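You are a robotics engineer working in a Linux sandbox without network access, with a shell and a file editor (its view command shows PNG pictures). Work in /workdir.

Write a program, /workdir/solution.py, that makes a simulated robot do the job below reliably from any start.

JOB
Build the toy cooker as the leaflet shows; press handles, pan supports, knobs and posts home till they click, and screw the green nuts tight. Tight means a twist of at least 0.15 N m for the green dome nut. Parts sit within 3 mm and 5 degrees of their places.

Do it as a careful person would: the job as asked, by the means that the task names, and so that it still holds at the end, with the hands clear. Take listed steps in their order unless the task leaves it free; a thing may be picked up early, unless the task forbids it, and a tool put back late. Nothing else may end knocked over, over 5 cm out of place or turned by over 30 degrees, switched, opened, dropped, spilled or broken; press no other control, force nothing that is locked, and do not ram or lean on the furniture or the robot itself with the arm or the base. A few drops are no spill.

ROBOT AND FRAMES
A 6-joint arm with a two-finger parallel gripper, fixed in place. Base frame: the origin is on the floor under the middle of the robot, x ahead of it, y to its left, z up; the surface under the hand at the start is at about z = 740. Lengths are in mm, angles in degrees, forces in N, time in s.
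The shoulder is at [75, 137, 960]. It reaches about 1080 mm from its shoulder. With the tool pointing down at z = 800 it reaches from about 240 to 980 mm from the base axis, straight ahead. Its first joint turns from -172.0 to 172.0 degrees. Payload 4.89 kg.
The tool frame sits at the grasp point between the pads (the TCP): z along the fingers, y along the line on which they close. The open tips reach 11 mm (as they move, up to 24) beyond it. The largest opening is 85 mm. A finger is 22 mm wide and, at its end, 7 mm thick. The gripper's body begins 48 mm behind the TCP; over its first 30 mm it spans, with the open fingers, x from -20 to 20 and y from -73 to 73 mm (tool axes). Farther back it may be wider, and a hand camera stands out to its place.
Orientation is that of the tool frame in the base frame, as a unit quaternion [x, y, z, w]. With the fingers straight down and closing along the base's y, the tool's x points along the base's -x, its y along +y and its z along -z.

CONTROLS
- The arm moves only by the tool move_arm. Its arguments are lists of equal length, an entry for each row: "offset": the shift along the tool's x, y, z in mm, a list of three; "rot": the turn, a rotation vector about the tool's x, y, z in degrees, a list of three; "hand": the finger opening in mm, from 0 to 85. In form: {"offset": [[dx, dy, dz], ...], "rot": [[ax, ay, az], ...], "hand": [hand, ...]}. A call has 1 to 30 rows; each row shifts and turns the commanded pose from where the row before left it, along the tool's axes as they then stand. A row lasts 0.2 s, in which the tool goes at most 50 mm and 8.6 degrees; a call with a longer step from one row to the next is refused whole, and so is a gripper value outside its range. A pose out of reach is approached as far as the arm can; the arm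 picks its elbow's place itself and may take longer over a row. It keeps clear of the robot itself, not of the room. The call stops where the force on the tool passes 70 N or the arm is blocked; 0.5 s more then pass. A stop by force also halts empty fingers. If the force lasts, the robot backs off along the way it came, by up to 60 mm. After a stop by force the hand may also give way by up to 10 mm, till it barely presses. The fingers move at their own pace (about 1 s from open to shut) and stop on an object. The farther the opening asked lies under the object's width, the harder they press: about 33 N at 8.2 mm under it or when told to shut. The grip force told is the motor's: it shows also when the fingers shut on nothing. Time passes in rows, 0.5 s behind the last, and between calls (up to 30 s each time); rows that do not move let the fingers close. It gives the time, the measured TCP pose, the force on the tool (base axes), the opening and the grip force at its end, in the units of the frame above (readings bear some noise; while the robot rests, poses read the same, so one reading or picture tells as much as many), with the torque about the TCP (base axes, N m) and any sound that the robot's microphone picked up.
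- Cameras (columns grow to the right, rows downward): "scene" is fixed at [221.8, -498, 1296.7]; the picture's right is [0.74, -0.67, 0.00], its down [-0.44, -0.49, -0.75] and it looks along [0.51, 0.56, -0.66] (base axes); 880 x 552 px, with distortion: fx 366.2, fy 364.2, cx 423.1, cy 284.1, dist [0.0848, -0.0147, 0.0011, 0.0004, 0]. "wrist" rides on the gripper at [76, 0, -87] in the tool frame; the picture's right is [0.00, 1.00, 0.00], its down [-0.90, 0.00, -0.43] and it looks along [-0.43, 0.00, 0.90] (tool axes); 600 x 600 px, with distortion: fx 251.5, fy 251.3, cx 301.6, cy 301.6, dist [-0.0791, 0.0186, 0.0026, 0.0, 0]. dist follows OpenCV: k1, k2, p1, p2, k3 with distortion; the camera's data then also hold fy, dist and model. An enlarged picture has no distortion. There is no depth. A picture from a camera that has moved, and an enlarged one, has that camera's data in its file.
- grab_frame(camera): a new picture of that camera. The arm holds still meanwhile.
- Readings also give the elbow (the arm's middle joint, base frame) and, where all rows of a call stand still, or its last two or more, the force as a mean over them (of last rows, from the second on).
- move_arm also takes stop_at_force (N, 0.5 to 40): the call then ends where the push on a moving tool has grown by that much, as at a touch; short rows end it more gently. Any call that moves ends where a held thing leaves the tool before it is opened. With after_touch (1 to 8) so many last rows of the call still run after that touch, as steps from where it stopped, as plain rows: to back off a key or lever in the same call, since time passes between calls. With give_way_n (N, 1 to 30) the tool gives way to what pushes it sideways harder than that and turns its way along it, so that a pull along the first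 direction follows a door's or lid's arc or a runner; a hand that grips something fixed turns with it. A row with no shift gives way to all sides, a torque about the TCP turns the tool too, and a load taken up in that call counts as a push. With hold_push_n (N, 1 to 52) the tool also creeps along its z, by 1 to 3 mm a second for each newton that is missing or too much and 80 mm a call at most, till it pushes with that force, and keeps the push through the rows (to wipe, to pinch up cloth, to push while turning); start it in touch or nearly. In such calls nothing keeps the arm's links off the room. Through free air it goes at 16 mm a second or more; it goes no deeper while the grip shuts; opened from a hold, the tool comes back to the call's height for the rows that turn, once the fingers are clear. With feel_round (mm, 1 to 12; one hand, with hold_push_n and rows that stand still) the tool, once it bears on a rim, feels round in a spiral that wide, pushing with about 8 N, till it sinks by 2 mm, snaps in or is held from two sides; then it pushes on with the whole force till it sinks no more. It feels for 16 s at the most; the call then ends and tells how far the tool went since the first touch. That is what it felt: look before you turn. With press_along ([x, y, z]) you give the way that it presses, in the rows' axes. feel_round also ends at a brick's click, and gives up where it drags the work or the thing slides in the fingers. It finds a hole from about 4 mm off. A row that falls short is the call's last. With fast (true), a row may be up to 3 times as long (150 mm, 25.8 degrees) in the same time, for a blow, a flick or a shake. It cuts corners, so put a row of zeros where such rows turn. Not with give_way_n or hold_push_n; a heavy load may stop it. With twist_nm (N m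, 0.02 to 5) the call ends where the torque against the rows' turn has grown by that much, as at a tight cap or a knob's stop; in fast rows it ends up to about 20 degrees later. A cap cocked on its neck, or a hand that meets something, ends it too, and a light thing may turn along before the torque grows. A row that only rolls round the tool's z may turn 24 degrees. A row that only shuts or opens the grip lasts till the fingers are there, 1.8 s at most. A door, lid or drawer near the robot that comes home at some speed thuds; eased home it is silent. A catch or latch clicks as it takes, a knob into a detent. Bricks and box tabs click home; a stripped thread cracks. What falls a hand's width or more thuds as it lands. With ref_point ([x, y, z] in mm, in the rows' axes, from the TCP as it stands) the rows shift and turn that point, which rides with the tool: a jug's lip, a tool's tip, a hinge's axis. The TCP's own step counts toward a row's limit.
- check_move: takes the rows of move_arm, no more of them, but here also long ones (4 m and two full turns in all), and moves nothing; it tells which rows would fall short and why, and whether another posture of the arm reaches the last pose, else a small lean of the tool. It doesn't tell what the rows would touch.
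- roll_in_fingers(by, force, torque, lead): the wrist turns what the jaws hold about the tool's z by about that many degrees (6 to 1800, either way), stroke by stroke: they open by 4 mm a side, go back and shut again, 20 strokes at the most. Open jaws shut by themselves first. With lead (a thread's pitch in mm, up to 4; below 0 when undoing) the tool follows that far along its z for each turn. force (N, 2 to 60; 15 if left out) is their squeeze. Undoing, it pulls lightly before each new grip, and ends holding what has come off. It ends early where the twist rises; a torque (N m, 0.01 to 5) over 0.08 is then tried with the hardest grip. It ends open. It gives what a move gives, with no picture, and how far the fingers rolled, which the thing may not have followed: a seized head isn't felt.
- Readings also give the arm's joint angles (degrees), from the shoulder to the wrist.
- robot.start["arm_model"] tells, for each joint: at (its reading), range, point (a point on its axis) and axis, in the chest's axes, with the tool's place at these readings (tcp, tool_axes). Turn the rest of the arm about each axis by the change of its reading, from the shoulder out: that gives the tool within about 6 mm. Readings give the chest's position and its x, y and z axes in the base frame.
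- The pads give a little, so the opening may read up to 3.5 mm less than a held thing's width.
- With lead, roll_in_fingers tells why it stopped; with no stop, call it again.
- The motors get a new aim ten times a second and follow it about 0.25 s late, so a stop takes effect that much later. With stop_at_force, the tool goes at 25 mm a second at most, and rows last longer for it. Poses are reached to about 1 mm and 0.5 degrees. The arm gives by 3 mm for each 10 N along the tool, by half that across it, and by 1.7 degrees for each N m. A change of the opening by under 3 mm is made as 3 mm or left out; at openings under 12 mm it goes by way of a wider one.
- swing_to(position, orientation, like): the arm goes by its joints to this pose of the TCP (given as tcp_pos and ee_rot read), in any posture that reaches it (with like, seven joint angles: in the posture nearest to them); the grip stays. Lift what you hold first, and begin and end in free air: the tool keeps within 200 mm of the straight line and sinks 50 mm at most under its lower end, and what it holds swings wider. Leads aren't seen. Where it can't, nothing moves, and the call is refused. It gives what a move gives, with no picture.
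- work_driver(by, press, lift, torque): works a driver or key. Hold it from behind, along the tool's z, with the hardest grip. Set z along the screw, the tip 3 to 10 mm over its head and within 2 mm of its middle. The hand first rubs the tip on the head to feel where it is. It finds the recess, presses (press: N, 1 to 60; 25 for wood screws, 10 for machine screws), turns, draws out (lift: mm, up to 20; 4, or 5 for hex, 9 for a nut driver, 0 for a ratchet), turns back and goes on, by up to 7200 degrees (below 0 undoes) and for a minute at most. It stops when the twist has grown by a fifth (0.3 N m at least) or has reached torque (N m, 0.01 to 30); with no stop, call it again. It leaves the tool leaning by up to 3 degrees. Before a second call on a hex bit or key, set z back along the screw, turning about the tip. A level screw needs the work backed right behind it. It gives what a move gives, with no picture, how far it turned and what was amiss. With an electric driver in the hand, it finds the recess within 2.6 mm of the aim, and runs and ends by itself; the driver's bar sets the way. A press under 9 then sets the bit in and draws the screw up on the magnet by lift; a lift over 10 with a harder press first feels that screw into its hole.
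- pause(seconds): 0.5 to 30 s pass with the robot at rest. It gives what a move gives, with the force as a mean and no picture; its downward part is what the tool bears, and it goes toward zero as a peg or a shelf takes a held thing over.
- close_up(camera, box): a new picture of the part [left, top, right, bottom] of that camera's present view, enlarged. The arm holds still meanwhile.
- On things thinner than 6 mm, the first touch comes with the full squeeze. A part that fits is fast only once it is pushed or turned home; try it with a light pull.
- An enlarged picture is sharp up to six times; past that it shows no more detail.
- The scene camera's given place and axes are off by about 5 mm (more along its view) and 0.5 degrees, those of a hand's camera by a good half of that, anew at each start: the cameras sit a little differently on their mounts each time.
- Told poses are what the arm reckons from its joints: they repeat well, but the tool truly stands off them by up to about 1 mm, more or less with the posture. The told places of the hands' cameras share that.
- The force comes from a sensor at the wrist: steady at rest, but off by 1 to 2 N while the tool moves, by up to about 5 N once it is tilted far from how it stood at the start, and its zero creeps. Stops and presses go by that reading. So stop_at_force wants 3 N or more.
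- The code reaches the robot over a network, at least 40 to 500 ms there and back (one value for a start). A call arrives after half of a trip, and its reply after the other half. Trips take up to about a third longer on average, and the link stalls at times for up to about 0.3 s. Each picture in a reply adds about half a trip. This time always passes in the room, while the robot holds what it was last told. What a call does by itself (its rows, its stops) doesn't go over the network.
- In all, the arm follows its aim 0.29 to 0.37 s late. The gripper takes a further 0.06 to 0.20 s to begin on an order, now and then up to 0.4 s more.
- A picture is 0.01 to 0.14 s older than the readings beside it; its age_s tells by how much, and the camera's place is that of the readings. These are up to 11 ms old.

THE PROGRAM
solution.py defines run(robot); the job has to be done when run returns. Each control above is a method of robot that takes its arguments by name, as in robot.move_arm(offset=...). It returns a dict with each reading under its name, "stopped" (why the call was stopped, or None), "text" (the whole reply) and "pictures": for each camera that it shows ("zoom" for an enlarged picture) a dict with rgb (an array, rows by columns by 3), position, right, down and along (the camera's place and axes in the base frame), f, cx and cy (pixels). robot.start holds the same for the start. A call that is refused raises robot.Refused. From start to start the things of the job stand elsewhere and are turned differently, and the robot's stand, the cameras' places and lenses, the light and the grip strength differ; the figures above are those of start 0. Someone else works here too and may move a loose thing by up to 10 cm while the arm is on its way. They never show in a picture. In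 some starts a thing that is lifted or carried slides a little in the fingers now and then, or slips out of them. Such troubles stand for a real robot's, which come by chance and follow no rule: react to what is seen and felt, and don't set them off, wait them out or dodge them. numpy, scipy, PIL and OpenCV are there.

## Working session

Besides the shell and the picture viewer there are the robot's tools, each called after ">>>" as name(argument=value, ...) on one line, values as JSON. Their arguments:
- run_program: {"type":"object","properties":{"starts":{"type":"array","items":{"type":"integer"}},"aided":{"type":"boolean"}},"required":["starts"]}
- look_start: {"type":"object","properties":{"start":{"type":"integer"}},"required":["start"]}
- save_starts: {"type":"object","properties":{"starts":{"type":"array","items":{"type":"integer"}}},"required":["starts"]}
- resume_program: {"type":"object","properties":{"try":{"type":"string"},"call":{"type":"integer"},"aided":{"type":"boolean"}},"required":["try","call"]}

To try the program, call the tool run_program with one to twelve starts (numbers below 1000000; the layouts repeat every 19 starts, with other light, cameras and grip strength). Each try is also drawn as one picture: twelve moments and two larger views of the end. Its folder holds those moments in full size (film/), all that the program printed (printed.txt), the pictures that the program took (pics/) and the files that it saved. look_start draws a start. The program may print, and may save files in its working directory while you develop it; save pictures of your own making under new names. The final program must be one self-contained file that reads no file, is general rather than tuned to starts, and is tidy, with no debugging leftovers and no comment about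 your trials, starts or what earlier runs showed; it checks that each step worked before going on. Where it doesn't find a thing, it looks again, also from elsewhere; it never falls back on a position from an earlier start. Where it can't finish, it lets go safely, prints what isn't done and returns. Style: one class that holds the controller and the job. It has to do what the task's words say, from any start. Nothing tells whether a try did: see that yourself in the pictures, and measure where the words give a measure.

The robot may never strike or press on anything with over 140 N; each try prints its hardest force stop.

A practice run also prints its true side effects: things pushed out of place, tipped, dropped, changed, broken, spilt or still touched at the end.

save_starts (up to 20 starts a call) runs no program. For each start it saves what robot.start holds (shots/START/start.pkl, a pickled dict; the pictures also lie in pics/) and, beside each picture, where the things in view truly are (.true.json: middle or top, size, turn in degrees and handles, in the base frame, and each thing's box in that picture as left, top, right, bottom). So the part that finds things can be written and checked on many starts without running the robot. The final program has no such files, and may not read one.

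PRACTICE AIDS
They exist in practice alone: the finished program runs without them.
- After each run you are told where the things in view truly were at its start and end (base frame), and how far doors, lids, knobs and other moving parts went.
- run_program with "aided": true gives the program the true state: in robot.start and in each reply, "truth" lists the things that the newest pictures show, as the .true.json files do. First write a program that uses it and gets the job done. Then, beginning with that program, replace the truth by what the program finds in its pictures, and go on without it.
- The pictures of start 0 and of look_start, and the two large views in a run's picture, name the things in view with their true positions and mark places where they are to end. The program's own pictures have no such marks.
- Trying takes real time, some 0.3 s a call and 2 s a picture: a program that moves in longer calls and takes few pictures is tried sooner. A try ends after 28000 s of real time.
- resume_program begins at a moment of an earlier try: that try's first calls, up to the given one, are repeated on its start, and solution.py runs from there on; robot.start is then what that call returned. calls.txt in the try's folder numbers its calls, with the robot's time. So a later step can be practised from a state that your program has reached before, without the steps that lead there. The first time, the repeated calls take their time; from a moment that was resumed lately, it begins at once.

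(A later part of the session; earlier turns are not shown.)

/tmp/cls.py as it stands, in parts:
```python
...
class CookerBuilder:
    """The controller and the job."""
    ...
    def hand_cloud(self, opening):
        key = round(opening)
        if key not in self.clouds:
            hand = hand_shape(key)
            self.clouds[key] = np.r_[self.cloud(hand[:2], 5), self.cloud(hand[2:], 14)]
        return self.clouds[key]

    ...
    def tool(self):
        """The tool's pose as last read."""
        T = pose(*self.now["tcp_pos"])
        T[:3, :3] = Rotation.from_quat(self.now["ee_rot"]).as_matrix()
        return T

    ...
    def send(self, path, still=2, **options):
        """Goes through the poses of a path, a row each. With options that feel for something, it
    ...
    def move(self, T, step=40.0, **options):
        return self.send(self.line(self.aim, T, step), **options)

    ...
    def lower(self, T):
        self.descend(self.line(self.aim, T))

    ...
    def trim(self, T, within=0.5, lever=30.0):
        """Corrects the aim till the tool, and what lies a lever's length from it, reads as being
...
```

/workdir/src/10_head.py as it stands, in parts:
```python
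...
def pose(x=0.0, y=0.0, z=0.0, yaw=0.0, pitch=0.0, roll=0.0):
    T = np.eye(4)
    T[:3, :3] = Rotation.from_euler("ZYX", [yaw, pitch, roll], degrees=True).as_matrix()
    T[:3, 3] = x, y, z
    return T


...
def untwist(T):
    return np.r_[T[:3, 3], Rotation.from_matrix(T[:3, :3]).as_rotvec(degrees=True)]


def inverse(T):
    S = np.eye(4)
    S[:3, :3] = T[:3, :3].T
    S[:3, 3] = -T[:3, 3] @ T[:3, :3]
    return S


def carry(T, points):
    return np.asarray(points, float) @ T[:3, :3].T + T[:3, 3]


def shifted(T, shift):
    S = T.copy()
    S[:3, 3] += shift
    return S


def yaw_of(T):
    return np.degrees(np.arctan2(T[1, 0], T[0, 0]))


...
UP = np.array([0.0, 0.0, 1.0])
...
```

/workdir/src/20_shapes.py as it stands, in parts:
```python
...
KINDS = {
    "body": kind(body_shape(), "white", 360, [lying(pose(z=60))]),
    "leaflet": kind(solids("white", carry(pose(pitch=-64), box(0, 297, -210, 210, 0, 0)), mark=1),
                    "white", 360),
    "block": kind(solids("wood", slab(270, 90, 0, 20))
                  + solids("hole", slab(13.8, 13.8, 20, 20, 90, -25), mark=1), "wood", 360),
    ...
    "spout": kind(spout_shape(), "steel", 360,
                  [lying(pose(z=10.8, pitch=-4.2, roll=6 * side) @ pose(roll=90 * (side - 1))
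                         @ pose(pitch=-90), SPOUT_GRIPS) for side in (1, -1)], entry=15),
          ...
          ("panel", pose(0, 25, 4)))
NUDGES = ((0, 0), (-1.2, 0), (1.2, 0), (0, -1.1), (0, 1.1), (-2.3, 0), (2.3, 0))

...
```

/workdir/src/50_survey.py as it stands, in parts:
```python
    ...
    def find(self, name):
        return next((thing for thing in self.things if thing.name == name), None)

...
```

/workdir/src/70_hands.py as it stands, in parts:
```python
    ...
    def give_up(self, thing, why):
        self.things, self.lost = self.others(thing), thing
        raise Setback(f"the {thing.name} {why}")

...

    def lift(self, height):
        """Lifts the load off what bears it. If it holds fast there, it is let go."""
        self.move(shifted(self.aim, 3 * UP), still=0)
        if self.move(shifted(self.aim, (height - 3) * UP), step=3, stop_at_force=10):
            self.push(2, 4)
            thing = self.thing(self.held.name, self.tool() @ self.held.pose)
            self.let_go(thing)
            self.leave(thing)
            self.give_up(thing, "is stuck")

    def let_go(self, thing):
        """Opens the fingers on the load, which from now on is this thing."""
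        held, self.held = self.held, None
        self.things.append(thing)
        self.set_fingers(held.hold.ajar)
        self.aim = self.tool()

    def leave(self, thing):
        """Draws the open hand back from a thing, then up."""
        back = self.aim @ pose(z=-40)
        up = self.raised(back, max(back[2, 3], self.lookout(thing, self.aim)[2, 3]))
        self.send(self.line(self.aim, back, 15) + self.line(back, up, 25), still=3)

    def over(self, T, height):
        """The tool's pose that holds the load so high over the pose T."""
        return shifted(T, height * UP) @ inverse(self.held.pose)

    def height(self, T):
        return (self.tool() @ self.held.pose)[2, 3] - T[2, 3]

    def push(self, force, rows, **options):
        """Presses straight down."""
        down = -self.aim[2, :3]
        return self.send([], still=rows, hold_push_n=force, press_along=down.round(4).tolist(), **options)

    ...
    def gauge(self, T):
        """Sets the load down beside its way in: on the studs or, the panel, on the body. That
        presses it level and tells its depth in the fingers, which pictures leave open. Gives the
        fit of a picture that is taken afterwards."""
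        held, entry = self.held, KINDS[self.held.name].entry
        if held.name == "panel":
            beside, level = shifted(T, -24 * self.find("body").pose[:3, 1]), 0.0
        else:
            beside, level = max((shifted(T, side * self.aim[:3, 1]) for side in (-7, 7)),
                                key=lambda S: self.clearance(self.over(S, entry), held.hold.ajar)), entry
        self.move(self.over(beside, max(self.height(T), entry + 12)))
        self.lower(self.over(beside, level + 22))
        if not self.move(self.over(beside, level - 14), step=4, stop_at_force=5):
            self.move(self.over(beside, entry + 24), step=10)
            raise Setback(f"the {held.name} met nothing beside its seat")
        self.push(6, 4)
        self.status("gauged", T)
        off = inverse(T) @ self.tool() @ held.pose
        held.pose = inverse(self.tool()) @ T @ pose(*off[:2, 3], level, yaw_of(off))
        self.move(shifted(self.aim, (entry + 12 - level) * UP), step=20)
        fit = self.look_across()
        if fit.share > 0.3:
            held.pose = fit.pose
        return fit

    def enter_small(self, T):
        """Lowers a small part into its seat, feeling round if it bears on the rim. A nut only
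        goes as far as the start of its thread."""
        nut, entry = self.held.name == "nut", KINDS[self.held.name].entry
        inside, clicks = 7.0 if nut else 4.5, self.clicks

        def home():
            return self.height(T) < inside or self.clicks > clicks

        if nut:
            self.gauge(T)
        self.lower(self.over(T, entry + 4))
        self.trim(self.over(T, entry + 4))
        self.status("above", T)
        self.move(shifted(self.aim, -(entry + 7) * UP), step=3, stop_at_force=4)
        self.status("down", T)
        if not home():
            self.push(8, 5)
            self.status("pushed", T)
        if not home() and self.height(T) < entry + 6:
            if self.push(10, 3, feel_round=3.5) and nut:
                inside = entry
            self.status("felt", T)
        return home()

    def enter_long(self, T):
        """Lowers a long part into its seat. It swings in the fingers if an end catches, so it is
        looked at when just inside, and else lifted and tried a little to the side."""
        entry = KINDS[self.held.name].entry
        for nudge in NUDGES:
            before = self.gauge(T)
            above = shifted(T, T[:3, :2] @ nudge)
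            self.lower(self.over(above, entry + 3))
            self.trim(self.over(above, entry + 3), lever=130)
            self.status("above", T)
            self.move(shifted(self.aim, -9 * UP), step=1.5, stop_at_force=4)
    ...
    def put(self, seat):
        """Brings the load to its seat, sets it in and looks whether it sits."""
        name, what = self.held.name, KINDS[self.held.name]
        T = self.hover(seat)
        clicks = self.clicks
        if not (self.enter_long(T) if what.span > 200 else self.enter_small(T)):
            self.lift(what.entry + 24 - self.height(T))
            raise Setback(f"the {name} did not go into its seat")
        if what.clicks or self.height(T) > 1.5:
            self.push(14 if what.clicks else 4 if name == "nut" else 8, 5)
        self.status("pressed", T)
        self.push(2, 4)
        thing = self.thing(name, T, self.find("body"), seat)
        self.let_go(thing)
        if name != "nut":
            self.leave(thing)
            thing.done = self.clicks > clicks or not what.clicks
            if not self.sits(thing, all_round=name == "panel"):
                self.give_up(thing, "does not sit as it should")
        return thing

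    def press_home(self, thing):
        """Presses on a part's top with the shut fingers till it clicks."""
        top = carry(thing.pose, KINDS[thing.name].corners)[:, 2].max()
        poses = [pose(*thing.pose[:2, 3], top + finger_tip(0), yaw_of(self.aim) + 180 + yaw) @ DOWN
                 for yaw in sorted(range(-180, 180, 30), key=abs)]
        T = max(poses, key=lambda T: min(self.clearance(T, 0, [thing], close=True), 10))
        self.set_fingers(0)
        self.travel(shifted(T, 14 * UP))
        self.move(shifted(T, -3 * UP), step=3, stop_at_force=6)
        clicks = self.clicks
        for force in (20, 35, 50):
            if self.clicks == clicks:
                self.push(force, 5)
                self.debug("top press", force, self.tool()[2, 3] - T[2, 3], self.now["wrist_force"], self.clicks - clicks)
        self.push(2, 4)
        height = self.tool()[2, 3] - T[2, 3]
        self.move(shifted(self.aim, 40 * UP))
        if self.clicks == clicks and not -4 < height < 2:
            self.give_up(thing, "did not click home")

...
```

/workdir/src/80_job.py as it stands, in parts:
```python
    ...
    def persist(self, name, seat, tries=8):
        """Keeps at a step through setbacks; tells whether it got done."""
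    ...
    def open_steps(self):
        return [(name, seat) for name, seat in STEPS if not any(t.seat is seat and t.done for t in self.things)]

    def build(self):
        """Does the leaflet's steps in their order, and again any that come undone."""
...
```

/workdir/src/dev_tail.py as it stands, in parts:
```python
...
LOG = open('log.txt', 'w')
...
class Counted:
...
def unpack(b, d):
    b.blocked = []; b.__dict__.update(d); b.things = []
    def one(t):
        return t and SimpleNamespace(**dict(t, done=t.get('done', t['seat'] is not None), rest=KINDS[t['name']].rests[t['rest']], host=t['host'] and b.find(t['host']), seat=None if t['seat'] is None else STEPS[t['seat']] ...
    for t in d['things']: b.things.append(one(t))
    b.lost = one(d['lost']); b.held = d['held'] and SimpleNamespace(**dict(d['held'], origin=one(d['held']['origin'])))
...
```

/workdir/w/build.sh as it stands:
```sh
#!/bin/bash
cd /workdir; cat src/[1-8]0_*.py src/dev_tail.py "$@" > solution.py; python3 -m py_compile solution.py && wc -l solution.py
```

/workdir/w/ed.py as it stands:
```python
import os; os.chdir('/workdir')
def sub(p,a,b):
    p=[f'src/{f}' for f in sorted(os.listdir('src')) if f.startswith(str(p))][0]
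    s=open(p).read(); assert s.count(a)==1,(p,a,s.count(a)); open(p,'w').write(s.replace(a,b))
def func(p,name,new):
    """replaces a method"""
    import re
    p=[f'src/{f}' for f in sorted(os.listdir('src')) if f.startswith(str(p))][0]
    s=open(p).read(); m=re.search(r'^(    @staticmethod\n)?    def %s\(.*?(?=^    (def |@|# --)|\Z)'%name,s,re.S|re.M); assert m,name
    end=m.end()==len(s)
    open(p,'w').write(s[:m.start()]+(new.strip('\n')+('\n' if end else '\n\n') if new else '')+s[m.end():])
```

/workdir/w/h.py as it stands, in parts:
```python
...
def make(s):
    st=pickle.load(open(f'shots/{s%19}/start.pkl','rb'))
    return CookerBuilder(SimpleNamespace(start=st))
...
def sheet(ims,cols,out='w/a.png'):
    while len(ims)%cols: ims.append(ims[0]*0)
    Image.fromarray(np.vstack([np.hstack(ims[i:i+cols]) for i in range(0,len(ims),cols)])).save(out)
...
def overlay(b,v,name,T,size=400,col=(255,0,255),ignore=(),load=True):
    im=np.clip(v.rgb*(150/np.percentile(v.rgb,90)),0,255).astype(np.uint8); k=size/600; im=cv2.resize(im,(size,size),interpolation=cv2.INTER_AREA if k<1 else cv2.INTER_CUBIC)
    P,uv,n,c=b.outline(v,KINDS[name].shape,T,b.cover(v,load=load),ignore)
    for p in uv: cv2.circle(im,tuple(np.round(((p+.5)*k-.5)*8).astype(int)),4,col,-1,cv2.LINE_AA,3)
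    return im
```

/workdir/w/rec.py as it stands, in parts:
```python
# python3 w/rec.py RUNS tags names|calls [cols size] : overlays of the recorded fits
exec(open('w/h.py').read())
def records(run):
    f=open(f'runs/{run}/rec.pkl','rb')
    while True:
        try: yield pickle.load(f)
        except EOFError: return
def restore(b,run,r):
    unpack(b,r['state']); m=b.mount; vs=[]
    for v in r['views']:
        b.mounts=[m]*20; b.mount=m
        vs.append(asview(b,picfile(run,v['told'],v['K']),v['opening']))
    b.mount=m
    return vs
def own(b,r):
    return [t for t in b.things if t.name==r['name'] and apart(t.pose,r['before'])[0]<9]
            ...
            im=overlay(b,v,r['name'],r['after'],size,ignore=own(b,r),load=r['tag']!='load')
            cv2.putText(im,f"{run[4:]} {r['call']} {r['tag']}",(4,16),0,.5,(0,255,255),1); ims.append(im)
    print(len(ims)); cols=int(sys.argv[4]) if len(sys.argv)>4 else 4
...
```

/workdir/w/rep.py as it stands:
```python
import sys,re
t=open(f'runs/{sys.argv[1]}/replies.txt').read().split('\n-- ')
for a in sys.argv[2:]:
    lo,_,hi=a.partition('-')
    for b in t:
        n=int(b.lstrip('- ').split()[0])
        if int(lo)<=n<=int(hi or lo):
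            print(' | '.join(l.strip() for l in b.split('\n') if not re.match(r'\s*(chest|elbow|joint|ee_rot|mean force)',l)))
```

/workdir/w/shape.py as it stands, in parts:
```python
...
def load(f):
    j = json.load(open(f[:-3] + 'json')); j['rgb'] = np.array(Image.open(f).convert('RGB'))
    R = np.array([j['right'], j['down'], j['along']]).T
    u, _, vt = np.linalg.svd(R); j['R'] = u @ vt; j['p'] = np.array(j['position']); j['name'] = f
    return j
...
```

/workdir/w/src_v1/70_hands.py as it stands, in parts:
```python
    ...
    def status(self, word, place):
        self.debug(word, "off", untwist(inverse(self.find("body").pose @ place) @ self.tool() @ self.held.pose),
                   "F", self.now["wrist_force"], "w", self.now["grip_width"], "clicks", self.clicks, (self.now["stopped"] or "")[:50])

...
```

```bash
cd /workdir && grep -n -B12 -A3 "SETBACK the post" runs/021_start76/log.txt | sed -E 's/ +/ /g' | cut -c1-170; for s in 80 92; do grep -n -B1 -m1 "passed its limit" runs/021_start$s/replies.txt | cut -c1-250; grep -A12 -m1 "passed its limit" runs/021_start$s/replies.txt | head -0; done; python3 w/rep.py 021_start80 1-600 | grep -m1 "passed its limit" | cut -c1-330;  python3 w/rep.py 021_start92 1-700 | grep -m1 "passed its limit" | cut -c1-330
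```

```text
201-[388 840] ===== 11 post
202-[391 848] look post [-0.59 -0.56 0. 0. 0. -0.38] share 0.97 224 234
203-[395 857] grip post lean 0 skew 0 off [0.06 0. 0.94] width 19.9 force 28.7 [0.0, -0.1, 0.0]
204-[400 867] load post [-0.4 0.1 0.4 -0.2 -0.4 0.2] 0.92 135 149
205-[400 867] load post [-0.8 0.1 0.9 -0.1 -0.2 0.2] 0.93 135 147
206-[400 867] load post [-1.3 0.1 3.8 -0.2 -0.2 0. ] 0.35 81 147
207-[400 867] load post [-2.3 0.1 2.6 -0.1 0.9 0.1] 0.91 129 149
208-[401 867] body [ 0.36 0.56 0.04 0. 0. -0.02] share 0.98
209-[409 879] above off [ 0.45 0.3 18.96 0.14 -0.05 0.08] F [-0.5, -0.5, -0.4] M [0.08, -0.08, 0.02] w 19.9 clicks 7 
210-[410 881] down off [ 0.29 0.54 14.46 0.14 -0.05 0.08] F [-0.7, -0.3, 0.1] M [0.06, -0.1, 0.02] w 19.9 clicks 7 stopped in row 5: the force on
211-[411 883] pushed off [ 0.28 0.59 14.36 0.01 -0.15 0.08] F [-1.4, 0.6, 7.1] M [0.08, 0.01, 0.02] w 19.9 clicks 7 
212-[412 900] felt off [-0.81 0.75 11.87 0.09 0.76 0.78] F [3.0, 0.6, 8.4] M [0.08, -0.26, 0.0] w 19.9 clicks 7 
213:[414 904] SETBACK the post did not go into its seat
214-[416 906] load post [ 0.3 -0. 0.3 -0.1 0.5 -0.2] 0.48 92 152
215-[416 906] load post [-0.9 0. -1.8 0.1 2.5 -0.1] 0.9 137 159
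216-[416 906] load post [-0.2 0. -2.5 0.1 2.2 -0.1] 0.85 129 159
217-[416 906] load post [-2.5 0.1 0.1 0.1 4. -0.1] 0.88 135 161
218-[417 906] body [ 0.09 0.02 0.06 0. 0. -0. ] share 0.98
219-[418 909] above off [ 0.46 0.04 19.33 -0.26 -0.25 -0.2 ] F [-0.6, -0.1, -0.3] M [0.02, -0.07, 0.03] w 19.9 clicks 7 
220-[419 910] down off [ 0.33 -0.14 13.53 -0.26 -0.25 -0.2 ] F [-0.7, -0.1, 0.2] M [0.03, -0.12, 0.02] w 19.9 clicks 7 stopped in row 4: the force on
221-[420 912] pushed off [ 0.29 -0.18 13.52 -0.38 -0.35 -0.19] F [-1.6, 0.7, 7.7] M [0.09, 0.01, 0.02] w 19.9 clicks 7 
222-[421 929] felt off [ 0.18 0.23 11.15 0.28 0.39 0.95] F [2.1, -2.1, 7.4] M [-0.15, -0.19, 0.03] w 19.9 clicks 7 
223:[423 933] SETBACK the post did not go into its seat
224-[425 935] load post [ 0.1 -0.1 -0.2 0. 0.5 -0.2] 0.5 94 152
225-[425 935] load post [-0.7 0. -2.4 0.2 2.3 -0.1] 0.86 123 141
226-[425 935] load post [ 0.1 -0. -3. 0.2 1.9 -0.1] 0.78 117 141
2738-stops so far: 1, the hardest at 70 N
2739:stopped in row 5: the force on the tool passed its limit at 70 N (the readings are from after the stop); the commanded pose is now the measured one
2031-stops so far: 1, the hardest at 70 N
2032:stopped in row 4: the force on the tool passed its limit at 70 N (the readings are from after the stop); the commanded pose is now the measured one
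240 move_arm {'offset': [0.0, 0.0, 0.0], 'rot': 6, 'hand': 19.6, 'hold_push_n': 14, 'press_along': [-0.002, 0.0003, 1.0]} | time: 539.8 | tcp_pos: [645.2, -18.2, 823.7] | wrist_force: [-2.0, 1.3, -0.5] | wrist_torque: [0.07, 0.08, -0.03] | grip_width: 29.1 | gripper_force: 21.0 | stops so far: 1, the hardest at 70 N | stopped in
185 move_arm {'offset': [0.0, 0.0, 0.0], 'rot': 6, 'hand': 14.0, 'hold_push_n': 14, 'press_along': [0.011, -0.0049, 0.9999]} | time: 460.8 | tcp_pos: [620.0, 15.1, 824.1] | wrist_force: [-3.8, 1.0, 1.7] | wrist_torque: [0.03, 0.16, 0.01] | grip_width: 23.2 | gripper_force: 35.6 | heard: snap | stops so far: 1, the hardest at 70 Traceback (most recent call last):
  File "/workdir/w/rep.py", line 8, in <module>
    print(' | '.join(l.strip() for l in b.split('\n') if not re.match(r'\s*(chest|elbow|joint|ee_rot|mean force)',l)))
    ~~~~~^^^^^^^^^^^^^^^^^^^^^^^^^^^^^^^^^^^^^^^^^^^^^^^^^^^^^^^^^^^^^^^^^^^^^^^^^^^^^^^^^^^^^^^^^^^^^^^^^^^^^^^^^^^^^
BrokenPipeError: [Errno 32] Broken pipe
Traceback (most recent call last):
  File "/workdir/w/rep.py", line 8, in <module>
    print(' | '.join(l.strip() for l in b.split('\n') if not re.match(r'\s*(chest|elbow|joint|ee_rot|mean force)',l)))
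    ~~~~~^^^^^^^^^^^^^^^^^^^^^^^^^^^^^^^^^^^^^^^^^^^^^^^^^^^^^^^^^^^^^^^^^^^^^^^^^^^^^^^^^^^^^^^^^^^^^^^^^^^^^^^^^^^^^
BrokenPipeError: [Errno 32] Broken pipe
```

```bash
cd /workdir && grep -E "^\[2(3[0-9]|4[0-5]) " runs/021_start80/log.txt | sed -E 's/ +/ /g' | cut -c1-150; echo; grep -E "^\[1(7[5-9]|8[0-9]) " runs/021_start92/log.txt | sed -E 's/ +/ /g' | cut -c1-150; python3 w/rep.py 021_start92 85-85 | cut -c1-900;  python3 w/rep.py 021_start76 412-412 | cut -c1-900
cat > w/last.py <<'EOF'
# python3 w/last.py size cols run:call,call ... : the first fit of each call only
__name__='x'; exec(open('w/rec.py').read())
b=make(0); ims=[]; size=int(sys.argv[1])
for a in sys.argv[3:]:
    run,call=a.split(':'); seen=set()
    for r in records(run):
        if str(r['call']) in call.split(',') and r['call'] not in seen:
          seen.add(r['call'])
          for v in restore(b,run,r):
            im=overlay(b,v,r['name'],r['after'],size,ignore=own(b,r),load=r['tag']!='load')
            cv2.putText(im,f"{run[4:]} {r['call']} {r['tag']}",(4,16),0,.5,(0,255,255),1); ims.append(im)
sheet(ims,int(sys.argv[2]))
EOF
python3 w/last.py 440 3 021_start92:73,89,139 021_start76:400,416,425
```

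```text
[230 524] load knob [ 0. 0.5 -0. -0. -0. 0. ] 0.92 150 164
[230 524] load knob [ 0.1 0.5 -0.1 -0. -0. 0. ] 0.92 152 164
[230 524] load knob [-0.1 0.5 0.3 -0.1 -0. 0.1] 0.91 152 164
[230 524] load knob [-0. 0.5 0.3 -0. -2. 0. ] 0.94 158 166
[231 524] body [-0.58 -0.04 -0.06 0. 0. 0.03] share 0.84
[238 536] above off [-0.13 -0.34 13.5 0.08 0.14 0.16] F [-0.3, 0.3, -0.2] M [-0.06, -0.05, -0.01] w 29.6 clicks 4 
[239 538] down off [ 0.11 0.11 0.4 -0.01 0.07 0.29] F [1.4, 1.0, -3.3] M [-0.09, 0.01, 0.05] w 29.6 clicks 5 stopped in row 7: the force on
[240 540] pressed off [ 0.18 0.04 -3. -0.01 0.07 0.41] F [-2.0, 1.3, -0.5] M [0.07, 0.08, -0.03] w 29.1 clicks 5 stopped in row 5: the force on
[244 546] sits knob [0.32 0.43 0.09] share 0.97 211 217
[244 546] ===== 9 knob

[179 451] load red handle [-0.8 0.1 -2. 0. 0.4 0. ] 0.98 131 133
[179 451] load red handle [-0.3 0.1 -2.7 -0. 0.1 -0. ] 0.98 131 133
[179 451] load red handle [ 0.2 0.1 -3.4 0. -0. 0. ] 0.99 133 133
[179 451] load red handle [-0.1 0.1 -2.8 0. -2. 0. ] 0.99 133 133
[180 451] body [-0.9 0.47 0.22 0. 0. 0.06] share 0.75
[182 456] above off [ 0.31 -0.24 14.18 -0.08 0.17 -0.02] F [0.6, 0.3, 0.5] M [-0.06, 0.09, -0.01] w 23.2 clicks 0 
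[183 458] down off [ 0.99 0.48 6.18 0.05 0.08 -0.02] F [0.0, 0.1, -0.3] M [-0.02, 0.0, 0.01] w 23.2 clicks 0 stopped in row 6: the force on
[184 460] pushed off [ 1.1 0.05 -0.61 0.22 -0.24 0.08] F [4.6, 0.6, 4.5] M [-0.03, -0.01, 0.01] w 23.2 clicks 0 
[185 461] pressed off [-0.8 -0.1 -1.12 -0.1 0.28 0.08] F [-3.8, 1.0, 1.7] M [0.03, 0.16, 0.01] w 23.2 clicks 1 stopped in row 4: the force on
[189 467] sits red handle [0.83 1.56 0.66] share 0.99 115 115
[189 467] ===== 3 blue handle
85 move_arm {'offset': [0.0, 0.0, 0.0], 'rot': 4, 'hand': 8.600000000000001, 'hold_push_n': 10, 'press_along': [0.7654, 0.0149, 0.6433], 'feel_round': 3.5} | time: 202.0 | tcp_pos: [641.5, 21.0, 839.8] | wrist_force: [0.3, 4.1, 5.3] | wrist_torque: [0.06, -0.28, 0.13] | grip_width: 18.8 | gripper_force: 32.9 | the tool went since the first touch: [-4.2, -0.6, -4.0]
412 move_arm {'offset': [0.0, 0.0, 0.0], 'rot': 4, 'hand': 10.0, 'hold_push_n': 10, 'press_along': [-0.0103, 0.0031, 0.9999], 'feel_round': 3.5} | time: 899.8 | tcp_pos: [558.9, -177.7, 894.1] | wrist_force: [3.0, 0.6, 8.4] | wrist_torque: [0.08, -0.26, 0.0] | grip_width: 19.9 | gripper_force: 28.7 | the tool went since the first touch: [-0.2, -0.2, -2.5]
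```

View /workdir/w/a.png

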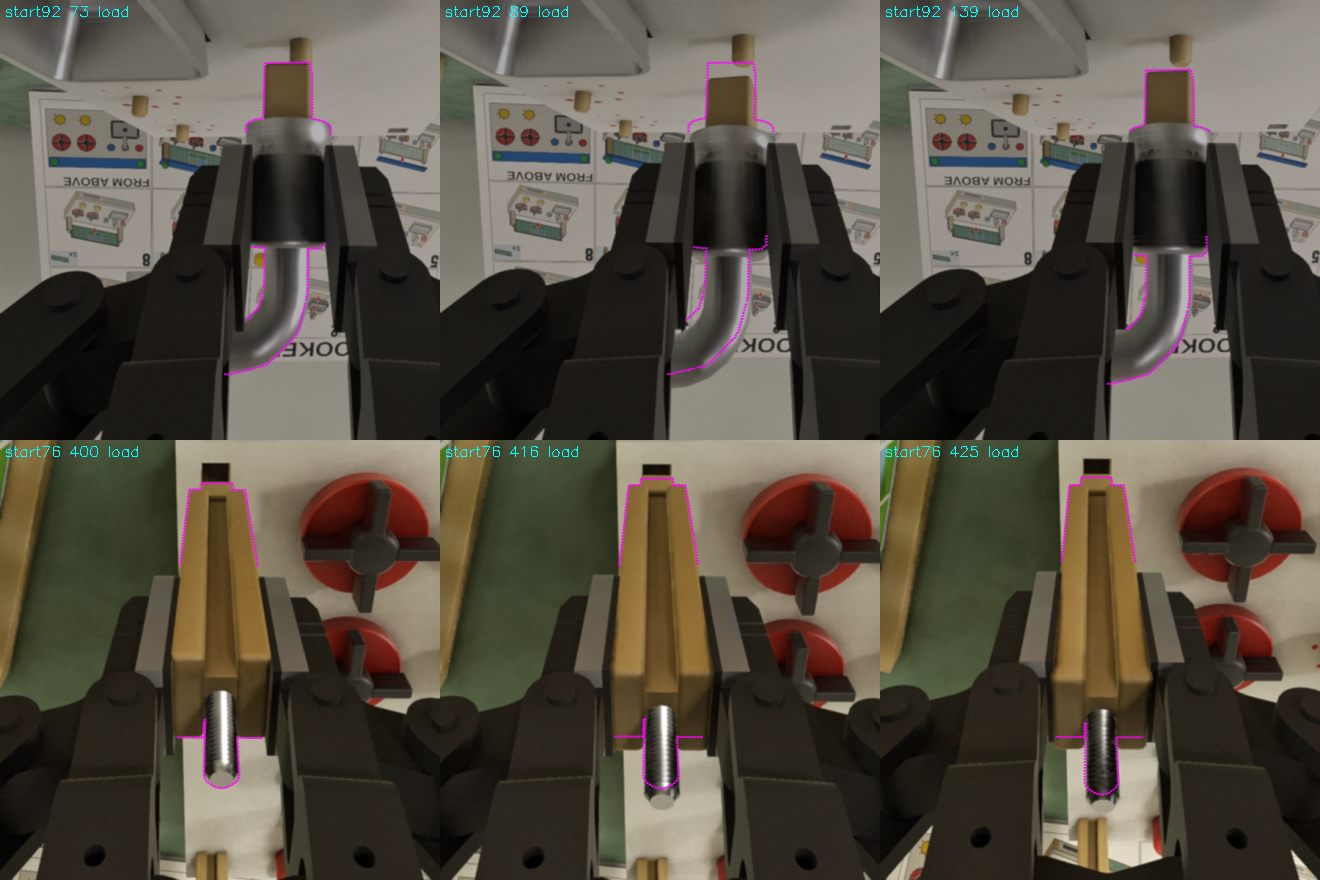

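```bash
cd /workdir && cat > solution.py <<'EOF'
def run(robot):
    for cam in ("wrist", "scene"):
        r = robot.grab_frame(camera=cam)
        for t in r["truth"]:
            if any(k in t["name"] for k in ("spout", "body", "post")):
                print(cam, {k: v for k, v in t.items() if k not in ("box",)})
    print(robot.start["tcp_pos"], robot.start["ee_rot"])
EOF
cat > w/belief.py <<'EOF'
# python3 w/belief.py RUN call : believed body and load at the last record before a call, with the tool of that call
__name__='x'; exec(open('w/rec.py').read())
import re
b=make(0); run,call=sys.argv[1],int(sys.argv[2])
r=[r for r in records(run) if r['call']<=call and r['tag']=='body'][-1]; unpack(b,r['state'])
t=open(f'runs/{run}/replies.txt').read().split(f'-- {call} ')[1]
g=lambda k: eval(re.search(k+r': (\[.*?\])',t).group(1))
b.now=dict(tcp_pos=g('tcp_pos'),ee_rot=g('ee_rot')); T=b.tool()@b.held.pose
print('body',r['after'][:3,3],round(yaw_of(r['after']),2),'mid',carry(r['after'],[0,0,-21]))
print(b.held.name,T[:3,3],Rotation.from_matrix(T[:3,:3]).as_euler('ZYX',degrees=True),'mid',carry(T,KINDS[b.held.name].middle),KINDS[b.held.name].middle)
EOF
python3 w/belief.py 021_start92 82; python3 w/belief.py 021_start92 132; python3 w/belief.py 021_start76 409
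```

```text
body [752.89  16.4  800.67] 11.81 mid [752.89  16.4  779.67]
spout [664.05  23.42 819.59] [11.58 -0.09  0.1 ] mid [666.9    9.32 841.13] [  0.   -14.35  21.56]
body [752.59  16.18 800.66] 11.83 mid [752.59  16.18 779.66]
spout [664.1   22.8  818.98] [11.71  0.04 -0.04] mid [667.02   8.77 840.56] [  0.   -14.35  21.56]
body [675.52 -77.06 800.87] -169.9 mid [675.52 -77.06 779.87]
post [ 558.85 -177.37  819.83] [-169.82   -0.05    0.14] mid [ 558.87 -177.25  866.83] [ 0.  0. 47.]
```

>>> resume_program(try="021_start92", call=82, aided=true)

```text
start 92: the program ran to its end; ended at 182 s after 2 calls; force stops 0; side effects: tc tap is still touched; picture: runs/022_start92/film.png
truly, at the start (base frame, mm): toy cooker body middle [753.0, 16.0, 779.0], turned 12.0 degrees; toy sink middle [887.0, 337.0, 756.0], turned -113.0 degrees; toy spout middle [1058.0, -238.0, 748.0], turned -117.0 degrees; toy hob ring middle [621.0, 446.0, 745.0], turned -161.0 degrees; toy hob ring middle [716.0, 294.0, 745.0], turned 6.0 degrees; tiled back panel middle [813.0, -184.0, 788.0], turned -5.0 degrees; blue top rail middle [712.0, 209.0, 745.0], turned -173.0 degrees; red tap handle middle [887.0, -335.0, 749.0], turned 37.0 degrees; blue tap handle middle [940.0, 427.0, 749.0], turned 37.0 degrees; toy pan support middle [815.0, -352.0, 746.0], turned 93.0 degrees; toy cooker knob middle [571.0, 348.0, 749.0], turned -80.0 degrees; grooved post middle [809.0, -234.0, 807.0], turned -95.0 degrees; green dome nut middle [847.0, -541.0, 752.0], turned -119.0 degrees; toy pan support middle [689.0, -362.0, 746.0], turned 176.0 degrees; toy cooker knob middle [625.0, 324.0, 749.0], turned 129.0 degrees; grooved post middle [720.0, -227.0, 807.0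], turned -95.0 degrees
truly, at the end (base frame, mm): toy cooker body middle [753.0, 16.0, 779.0], turned 12.0 degrees; toy sink middle [677.0, -36.0, 798.0], turned -168.0 degrees; toy spout middle [668.0, 8.0, 841.0], turned 11.0 degrees; toy hob ring middle [716.0, 294.0, 745.0], turned 6.0 degrees; tiled back panel middle [813.0, -184.0, 788.0], turned -5.0 degrees; blue top rail middle [712.0, 209.0, 745.0], turned -173.0 degrees; red tap handle middle [887.0, -335.0, 749.0], turned 37.0 degrees; blue tap handle middle [940.0, 427.0, 749.0], turned 37.0 degrees; toy pan support middle [815.0, -352.0, 746.0], turned 93.0 degrees; grooved post middle [809.0, -234.0, 807.0], turned -95.0 degrees; green dome nut middle [847.0, -541.0, 752.0], turned -119.0 degrees; toy pan support middle [689.0, -362.0, 746.0], turned 176.0 degrees; grooved post middle [720.0, -227.0, 807.0], turned -95.0 degrees; green dome nut middle [606.0, -142.0, 752.0], turned 158.0 degrees; parts block middle [811.0, -209.0, 750.0], turned -95.0 degrees
wrist {'name': 'toy cooker body', 'centre': [753.0, 16.0, 779.0], 'size': [300.0, 190.0, 78.0], 'yaw': 12.0, 'tilt': 0, 'foot_top_z': [740.0, 818.0]}
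wrist {'name': 'toy spout', 'centre': [668.0, 8.0, 841.0], 'size': [22.0, 53.0, 75.0], 'yaw': 11.0, 'tilt': 2, 'foot_top_z': [803.0, 879.0]}
wrist {'name': 'grooved post', 'centre': [809.0, -234.0, 807.0], 'size': [22.0, 20.0, 124.0], 'yaw': -95.0, 'tilt': 0, 'foot_top_z': [745.0, 869.0]}
wrist {'name': 'grooved post', 'centre': [720.0, -227.0, 807.0], 'size': [22.0, 20.0, 124.0], 'yaw': -95.0, 'tilt': 0, 'foot_top_z': [745.0, 869.0]}
scene {'name': 'toy cooker body', 'centre': [753.0, 16.0, 779.0], 'size': [300.0, 190.0, 78.0], 'yaw': 12.0, 'tilt': 0, 'foot_top_z': [740.0, 818.0]}
scene {'name': 'toy spout', 'centre': [668.0, 8.0, 841.0], 'size': [22.0, 53.0, 75.0], 'yaw': 11.0, 'tilt': 2, 'foot_top_z': [803.0, 879.0]}
scene {'name': 'grooved post', 'centre': [809.0, -234.0, 807.0], 'size': [22.0, 20.0, 124.0], 'yaw': -95.0, 'tilt': 0, 'foot_top_z': [745.0, 869.0]}
scene {'name': 'grooved post', 'centre': [720.0, -227.0, 807.0], 'size': [22.0, 20.0, 124.0], 'yaw': -95.0, 'tilt': 0, 'foot_top_z': [745.0, 869.0]}
[645.9, 21.8, 847.6] [-0.047, 0.907, 0.016, 0.419]
```

```bash
cd /workdir && cat w/resume.py; cat > src/dev_probe.py <<'EOF'
def run(robot):
    b = resumed(robot)
    T = b.find("body").pose @ SEAT
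    T = max((T @ pose(yaw=y) for y in (0, 180)), key=lambda S: np.trace(inverse(S) @ b.tool() @ b.held.pose))
    for y in YS:
        row = []
        for x in XS:
            S = T @ pose(x, y)
            b.move(b.over(S, 18)); b.trim(b.over(S, 18))
            at = untwist(inverse(T) @ b.tool() @ b.held.pose)
            b.move(shifted(b.aim, -6 * UP), step=1.5, stop_at_force=4)
            b.push(6, 3) if b.height(T) > 13 else None
            off = untwist(inverse(T) @ b.tool() @ b.held.pose)
            row.append("%4.1f,%4.1f>%4.1f,%4.1f:%4.1f" % (at[0], at[1], off[0], off[1], off[2]))
            b.move(shifted(b.aim, (18 - off[2]) * UP), step=4)
        print(" | ".join(row))
EOF
ls runs/021_start92/state_* | head -5
```

```text
# python3 w/resume.py RUN N runner.py... : builds solution.py that resumes with the state saved at call N
import sys,pickle,base64,zlib,subprocess,json,glob
run,n=sys.argv[1:3]
raw=open(f'runs/{run}/state_{n}.pkl','rb').read()
lens=json.load(open(sorted(glob.glob(f'runs/{run}/pics/*_wrist.json'))[0]))
lens={k:lens[k] for k in ('f','cx','cy','dist')}
open('w/_res.py','w').write(f'''
def restore(robot):
    b = CookerBuilder.__new__(CookerBuilder)
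    unpack(b, pickle.loads(zlib.decompress(base64.b64decode({base64.b64encode(zlib.compress(raw))!r}))))
    b.robot = Counted(robot, {n}); b.now = robot.start; b.clouds = {{}}
    b.lens = dict({lens!r}, rgb=np.zeros((600, 600, 3)))
    return b
''')
subprocess.run(['w/build.sh','w/_res.py',*sys.argv[3:]])
runs/021_start92/state_137.pkl
runs/021_start92/state_146.pkl
runs/021_start92/state_155.pkl
runs/021_start92/state_189.pkl
runs/021_start92/state_226.pkl
```

```bash
cd /workdir && cat > w/resume.py <<'EOF'
# python3 w/resume.py RUN N runner.py... : builds solution.py that resumes at call N, with the state saved there or the last recorded before it
import sys,pickle,base64,zlib,subprocess,json,glob,os
run,n=sys.argv[1:3]
if os.path.exists(f'runs/{run}/state_{n}.pkl'): raw=open(f'runs/{run}/state_{n}.pkl','rb').read()
else:
    __name__='x'; exec(open('w/rec.py').read())
    r=[r for r in records(run) if r['call']<=int(n)][-1]; raw=pickle.dumps(r['state'])
lens=json.load(open(sorted(glob.glob(f'runs/{run}/pics/*_wrist.json'))[0]))
lens={k:lens[k] for k in ('f','cx','cy','dist')}
open('w/_res.py','w').write(f'''
def resumed(robot):
    b = CookerBuilder.__new__(CookerBuilder)
    unpack(b, pickle.loads(zlib.decompress(base64.b64decode({base64.b64encode(zlib.compress(raw))!r}))))
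    b.robot = Counted(robot, {n}); b.now = robot.start; b.clouds = {{}}; b.aim = b.tool()
    b.lens = dict({lens!r}, rgb=np.zeros((600, 600, 3)))
    return b
''')
subprocess.run(['w/build.sh','w/_res.py',*sys.argv[3:]])
EOF
echo 'SEAT=STEPS[1][1]; XS=np.arange(-3,3.1,1.0); YS=(0,1,-1,2,-2)' > w/_p.py; python3 w/resume.py 021_start92 82 w/_p.py src/dev_probe.py
```

```text
1886 solution.py
```

>>> resume_program(try="021_start92", call=82)

```text
start 92: the program ran to its end; ended at 540 s after 246 calls; force stops 0; side effects: tc tap is still touched; picture: runs/023_start92/film.png
truly, at the start (base frame, mm): toy cooker body middle [753.0, 16.0, 779.0], turned 12.0 degrees; toy sink middle [887.0, 337.0, 756.0], turned -113.0 degrees; toy spout middle [1058.0, -238.0, 748.0], turned -117.0 degrees; toy hob ring middle [621.0, 446.0, 745.0], turned -161.0 degrees; toy hob ring middle [716.0, 294.0, 745.0], turned 6.0 degrees; tiled back panel middle [813.0, -184.0, 788.0], turned -5.0 degrees; blue top rail middle [712.0, 209.0, 745.0], turned -173.0 degrees; red tap handle middle [887.0, -335.0, 749.0], turned 37.0 degrees; blue tap handle middle [940.0, 427.0, 749.0], turned 37.0 degrees; toy pan support middle [815.0, -352.0, 746.0], turned 93.0 degrees; toy cooker knob middle [571.0, 348.0, 749.0], turned -80.0 degrees; grooved post middle [809.0, -234.0, 807.0], turned -95.0 degrees; green dome nut middle [847.0, -541.0, 752.0], turned -119.0 degrees; toy pan support middle [689.0, -362.0, 746.0], turned 176.0 degrees; toy cooker knob middle [625.0, 324.0, 749.0], turned 129.0 degrees; grooved post middle [720.0, -227.0, 807.0], turned -95.0 degrees
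truly, at the end (base frame, mm): toy cooker body middle [753.0, 16.0, 779.0], turned 12.0 degrees; toy sink middle [677.0, -36.0, 798.0], turned -168.0 degrees; toy spout middle [673.0, 7.0, 838.0], turned 14.0 degrees; toy hob ring middle [716.0, 294.0, 745.0], turned 6.0 degrees; tiled back panel middle [813.0, -184.0, 788.0], turned -5.0 degrees; blue top rail middle [712.0, 209.0, 745.0], turned -173.0 degrees; red tap handle middle [887.0, -335.0, 749.0], turned 37.0 degrees; blue tap handle middle [940.0, 427.0, 749.0], turned 37.0 degrees; toy pan support middle [815.0, -352.0, 746.0], turned 93.0 degrees; grooved post middle [809.0, -234.0, 807.0], turned -95.0 degrees; green dome nut middle [847.0, -541.0, 752.0], turned -119.0 degrees; toy pan support middle [689.0, -362.0, 746.0], turned 176.0 degrees; grooved post middle [720.0, -227.0, 807.0], turned -95.0 degrees; green dome nut middle [606.0, -142.0, 752.0], turned 158.0 degrees; parts block middle [811.0, -209.0, 750.0], turned -95.0 degrees
-3.2,-0.3>-3.0, 0.4:10.1 | -2.4,-0.2>-2.6, 0.4: 7.6 | -0.9,-0.4>-1.3,-0.1:15.4 | -0.0,-0.1>-0.9,-0.1:14.5 |  0.9,-0.2> 1.0,-0.3:14.8 |  1.7, 0.1> 1.5, 0.1:14.6 |  3.1,-0.1> 3.2,-0.0:15.3
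-2.9, 0.7>-3.0, 0.8:15.1 | -2.3, 1.2>-1.5, 0.7:15.1 | -1.2, 0.9>-1.3, 1.0:15.2 | -0.1, 0.7> 0.3, 0.7:14.7 |  0.8, 1.1> 2.3, 0.5: 8.0 |  2.0, 1.5> 1.7, 0.5: 8.4 |  3.5, 1.2> 2.7, 1.2:15.0
-3.0,-1.4>-3.2,-1.5:15.4 | -1.7,-1.3>-1.9,-0.6:15.0 | -0.9,-0.9>-0.4,-0.7:14.8 |  0.1,-1.5>-0.3,-1.8:15.6 |  0.8,-0.8> 1.2,-0.2: 9.9 |  1.5,-1.3> 1.6,-0.5:14.1 |  3.5,-1.1> 3.6,-1.0:15.5
-3.1, 2.4>-3.3, 2.4:15.6 | -1.9, 2.0>-1.8, 1.6:14.8 | -1.1, 1.5>-0.9, 1.4:14.7 |  0.4, 2.1> 0.4, 2.3:15.4 |  0.9, 2.3> 1.2, 2.0:15.5 |  2.0, 1.7> 2.2, 1.0:14.3 |  2.8, 1.9> 2.5, 0.9:14.8
-3.1,-2.4>-3.1,-2.5:15.3 | -2.6,-2.7>-2.8,-2.5:15.4 | -1.4,-1.8>-1.0,-1.1:14.7 | -0.1,-2.1>-0.3,-1.8:15.3 |  0.8,-2.0> 0.5,-1.9:15.5 |  2.6,-2.4> 2.1,-2.3:15.5 |  2.9,-2.0> 2.4,-1.8:15.6
```

```bash
cd /workdir && python3 - <<'EOF'
import json,glob
seen=set()
for f in sorted(glob.glob('shots/*/pics/*.true.json')):
    d=json.load(open(f)); d=d if isinstance(d,list) else d.get('things',d)
    for t in d:
        if 'spout' in t['name']: seen.add((t['tilt'],tuple(t['foot_top_z']),t['centre'][2]))
print(seen)
EOF
for r in runs/021_* ; do sed -n '/===== 1 spout/,/===== 2 /p' $r/log.txt | awk '/load spout/{n++; if(n%4!=1) next} /grip spout|load spout|down|felt|pressed|SETBACK|laid/{print}' | sed -E 's/ F \[.*//; s/ off \[ *[-0-9. ]*\] width.*//; s/^\[[0-9]+ [0-9]+\] //; s/ +/ /g; s/stopped in.*//; s/spout //' | cut -c1-50 | head -9| tr '\n' '|'; echo; done
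echo; for r in runs/021_* runs/020_* runs/019_*; do awk '/=====/{p=($0~/post/)} p&&/down|pushed|felt/{printf "%s ", $3; getline_=0; s=$0; sub(/.*off \[ */,"",s); split(s,a," +"); printf "%.0f ", a[3]} p&&/SETBACK/{printf "X "}' $r/log.txt; echo; done | sort | uniq -c | sort -rn | head -30
```

```text
{(93, (733.0, 764.0), 748.0)}
grip lean 58 skew 0.0|load [-0.1 0.3 -0.3 0.2 -0.6 0.3] 0.69 73 159|down off [-0.12 0.15 -0.65 0.2 0.26 0.33]|pressed off [-0.12 0.15 -0.65 0.2 0.26 0.33]|
grip lean 0 skew 0|load [ 0.3 -0.1 -0. -0.7 -1.4 0.3] 0.66 66 158|laid -1.2162981254911074 |grip lean 45 skew 0.0|load [-0.2 -0.4 -0. -0.6 0.1 0.6] 0.8 150 176|down off [-0.4 0.06 15.04 0.17 0.03 0.08]|felt off [-1.04 0.76 -2.23 -1.76 -1.64 0.31]|pressed off [-1.04 0.76 -2.23 -1.76 -1.64 0.31]|
grip lean 45 skew 0.0|load [ 0.1 0.5 -0.4 -0.7 0.1 0.4] 0.84 155 173|down off [-0.19 0.27 0.18 -0.09 -0.18 -0.03]|pressed off [-0.19 0.27 0.18 -0.09 -0.18 -0.03]|
grip lean 0 skew 0|load [ 0.1 0.2 -0.1 -1.9 1.8 -0.8] 0.59 150 272|laid -1.6600000998666928 |grip lean 45 skew 0.0|load [-0.1 0.3 -0.9 -1. 0.7 0.6] 0.82 148 168|down off [ 0.02 0.37 15.71 0.05 0.12 0.11]|felt off [-2.13 0.42 -0.76 0.94 1.94 1.81]|pressed off [-2.13 0.42 -0.76 0.94 1.94 1.81]|
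grip lean -21 skew -12|load [ 0.3 0.6 1.6 -0.5 10.1 -0.9] 0.87 246 302|laid -0.7268730788380253 |grip lean 45 skew 0.0|load [ 0. 0.3 -1.5 -0.7 0.7 0.7] 0.88 149 169|down off [-0.35 0.47 14.93 0.31 0.23 -0.05]|pressed off [-0. -0.68 -0.46 -0.13 -0.4 0.12]|
grip lean 0 skew 0|load [ 0.5 0.2 0.3 -1. -1.9 0.1] 0.76 102 158|laid -0.8398227892066643 |grip lean -36 skew 0.0|load [ 0.3 -0.3 -1.1 -1.2 1.2 2.5] 0.81 166 248|down off [-0.19 -0.51 13.68 -0.2 -0.05 -0.11]|pressed off [ 0. -0.11 -0.66 -0.25 -0.23 -0.04]|
grip lean -12 skew 0|load [ 0.2 0. -0.3 0.1 -0.9 0.3] 0.82 131 179|laid -0.9449578215152314 |grip lean -36 skew 0.0|load [ 0.3 -0.5 -1.7 -0. 1.5 1.9] 0.78 157 245|down off [-0.49 0.27 -0.15 0.03 0.08 -0.1 ]|pressed off [-0.49 0.27 -0.15 0.03 0.08 -0.1 ]|
grip lean 28 skew 12|load [-0.1 -0.4 -1.1 0.6 -1.2 0.5] 0.19 -19 187|laid -1.580501219849566 |grip lean 45 skew 0.0|load [-0. -0.2 -0.8 -0.7 0.3 0.1] 0.87 154 170|down off [-0.61 -0.01 15.6 0.06 -0.35 -0.24]|felt off [-4.97 0.55 11.18 -0.08 -0.26 1.47]|SETBACK the did not go into its seat|load [-0.1 -0.1 -0.6 -0.6 0.2 -0.2] 0.44 -1 171|

      5 down 0 down 0 
      5 down -0 down 0 
      1 down 3 down 0 
      1 down 2 down 1 
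      1 down 14 pushed 3 down -0 
      1 down 14 pushed 14 felt -1 down 1 
      1 down 14 pushed 14 felt -0 down 13 pushed 1 
      1 down 14 pushed 0 down -0 
      1 down 13 pushed 3 down 0 
      1 down 13 pushed 2 down -0 
      1 down 13 pushed 0 down -0 
      1 down 13 pushed -0 down 13 pushed -0 
      1 down 13 pushed -0 down 1 
      1 down 13 pushed -0 down -0 
      1 down 1 down 12 pushed 10 felt 10 X X 
      1 down 1 down 1 
      1 down 0 down 7 pushed -1 
      1 down 0 down 15 pushed 1 
      1 down 0 down 12 pushed 12 felt -5 
      1 down -1 down 13 pushed -0 
      1 down -0 down 14 pushed 14 felt 12 X down 14 pushed 14 felt 11 X down 12 pushed 12 felt -3 
      1 down -0 down 14 pushed -0 
      1 down -0 down -0 
      1 
```

```bash
cd /workdir && python3 - <<'EOF'
import re,glob,collections
C=collections.Counter(); H=collections.defaultdict(list)
for f in glob.glob('runs/02[01]_*/log.txt')+glob.glob('runs/019_*/log.txt'):
    name=None; c=0
    for l in open(f):
        m=re.search(r'===== \d+ (.*)',l)
        if m: name=m.group(1).split()[-1]
        m=re.search(r'\] (above|down|pushed|felt|pressed) off \[(.*?)\].*clicks (\d+)',l)
        if m:
            n=int(m.group(3)); z=float(m.group(2).split()[2])
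            if n>c and m.group(1)!='above': C[name,m.group(1)]+=1
            if m.group(1)=='pressed': H[name].append(z)
            if m.group(1)=='felt': C[name,'nfelt']+=1
            c=n
        m=re.search(r'top press (\d+) .* (\d+)$',l.strip())
        if m and m.group(2)!='0': C[name,'top'+m.group(1)]+=1; c+=1
for k in sorted(C): print(k,C[k],end='; ')
import numpy as np
print(); 
for k,v in H.items(): print(k,len(v),np.percentile(v,[0,10,50,90,100]).round(1))
EOF
```

```text
('handle', 'pressed') 24; ('handle', 'pushed') 2; ('handle', 'top20') 32; ('handle', 'top35') 4; ('knob', 'down') 9; ('knob', 'pressed') 46; ('knob', 'pushed') 7; ('nut', 'nfelt') 8; ('post', 'felt') 3; ('post', 'nfelt') 7; ('post', 'pressed') 22; ('post', 'pushed') 2; ('post', 'top20') 29; ('post', 'top35') 6; ('spout', 'nfelt') 17; ('support', 'down') 6; ('support', 'pressed') 51; ('support', 'pushed') 5; 
sink 32 [-2.2 -2.  -0.7 -0.2  0.3]
handle 62 [-3.5 -2.9 -0.4  0.8  1.1]
ring 62 [-1.5 -1.  -0.5 -0.2  0.4]
support 62 [-0.6 -0.   0.2  0.4  1.9]
knob 62 [-3.1 -2.4 -0.4  0.6  1. ]
post 61 [-5.1 -1.5 -0.4  0.2  3.1]
panel 28 [-0.3 -0.2 -0.   0.4  2.1]
rail 28 [-0.4 -0.2  0.1  1.1  1.2]
nut 56 [5.5 5.8 6.2 6.8 7. ]
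spout 30 [-2.2 -1.6 -0.7 -0.1  2.1]
```

```bash
cd /workdir && python3 - <<'EOF'
exec(open('/workdir/w/ed.py').read())
sub(20,'pose(z=10.8, pitch=-4.2, roll=6 * side)','pose(z=10.9, pitch=-3, roll=5.5 * side)')
sub(20,'NUDGES = ((0, 0), (-1.2, 0), (1.2, 0), (0, -1.1), (0, 1.1), (-2.3, 0), (2.3, 0))',
 'NUDGES = ((0, 0), (-1.3, 0), (1.3, 0), (0, -1.1), (0, 1.1), (-2.6, 0), (2.6, 0), (-3.9, 0), (3.9, 0))')
func(70,'push','''
    def push(self, force, **options):
        """Presses straight down, then eases off. Tells whether feeling round found a way in."""
        down = (-self.aim[2, :3]).round(4).tolist()
        sank = self.send([], still=5, hold_push_n=force, press_along=down, **options)
        self.send([], still=4, hold_push_n=2, press_along=down)
        return sank
''')
func(70,'lift','''
    def lift(self, height):
        """Lifts the load off what bears it. If it holds fast there, it is let go."""
        if self.move(shifted(self.aim, height * UP), step=3, stop_at_force=10):
            self.push(2)
            thing = self.thing(self.held.name, self.tool() @ self.held.pose)
            self.let_go(thing)
            self.leave(thing)
            self.give_up(thing, "is stuck")
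''')
sub(70,'        self.push(6, 4)\n','        self.push(6)\n')
func(70,'enter_small','''
    def enter_small(self, T):
        """Lowers a small part into its seat, as far as the finger tips stay clear; a nut, to the
        start of its thread. A low part that bears on the rim feels round. A tall one would only
        swing in the fingers, so it is lifted and tried a little to the side."""
        name, clicks = self.held.name, self.clicks
        entry, tall, inside = KINDS[name].entry, name in ("spout", "post"), 7 if name == "nut" else 4.5
        floor = max(T[2, 3], self.find("body").pose[2, 3]) + 1.2

        def leeway():
            return carry(self.tool(), self.hand_cloud(self.now["grip_width"]))[:, 2].min() - floor

        def under(height):
            return self.height(T) < height or self.clicks > clicks or leeway() < 1

        if name == "nut":
            self.gauge(T)
        for nudge in NUDGES if tall else NUDGES[:1]:
            above = self.over(shifted(T, T[:3, :2] @ nudge), entry + 4)
            self.lower(above)
            self.trim(above)
            self.status("above", T)
            self.move(shifted(self.aim, -min(entry + 7, leeway()) * UP), step=3, stop_at_force=4)
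            self.status("down", T)
            if not under(1.5):
                self.push(8)
                self.status("pushed", T)
            if under(entry - 4):
                break
        if not under(inside) and under(entry - 4 if tall else entry + 6):
            if self.push(10, feel_round=3.5) and name == "nut":
                inside = entry
            self.status("felt", T)
        return under(inside)
''')
sub(70,'''        if what.clicks or self.height(T) > 1.5:
            self.push(14 if what.clicks else 4 if name == "nut" else 8, 5)
        self.status("pressed", T)
        self.push(2, 4)
''','''        self.status("pressed", T)
''')
sub(70,'''                self.push(force, 5)
''','''                self.push(force)
''')
sub(70,'''        self.push(2, 4)
        height = self.tool()''','''        height = self.tool()''')
EOF
cat > src/dev_step.py <<'EOF'
def run(robot):
    b = resumed(robot)
    for _ in range(COUNT):
        print(b.open_steps()[0][0], b.persist(*b.open_steps()[0], tries=3))
    LOG.flush(); print(open('log.txt').read()[-3500:])
EOF
sed -i 's/; print(open(.log.txt.).read()\[-3500:\])//' src/dev_step.py
echo 'COUNT=3' > w/_p.py; python3 w/resume.py 021_start92 74 w/_p.py src/dev_step.py
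```

```text
1881 solution.py
```

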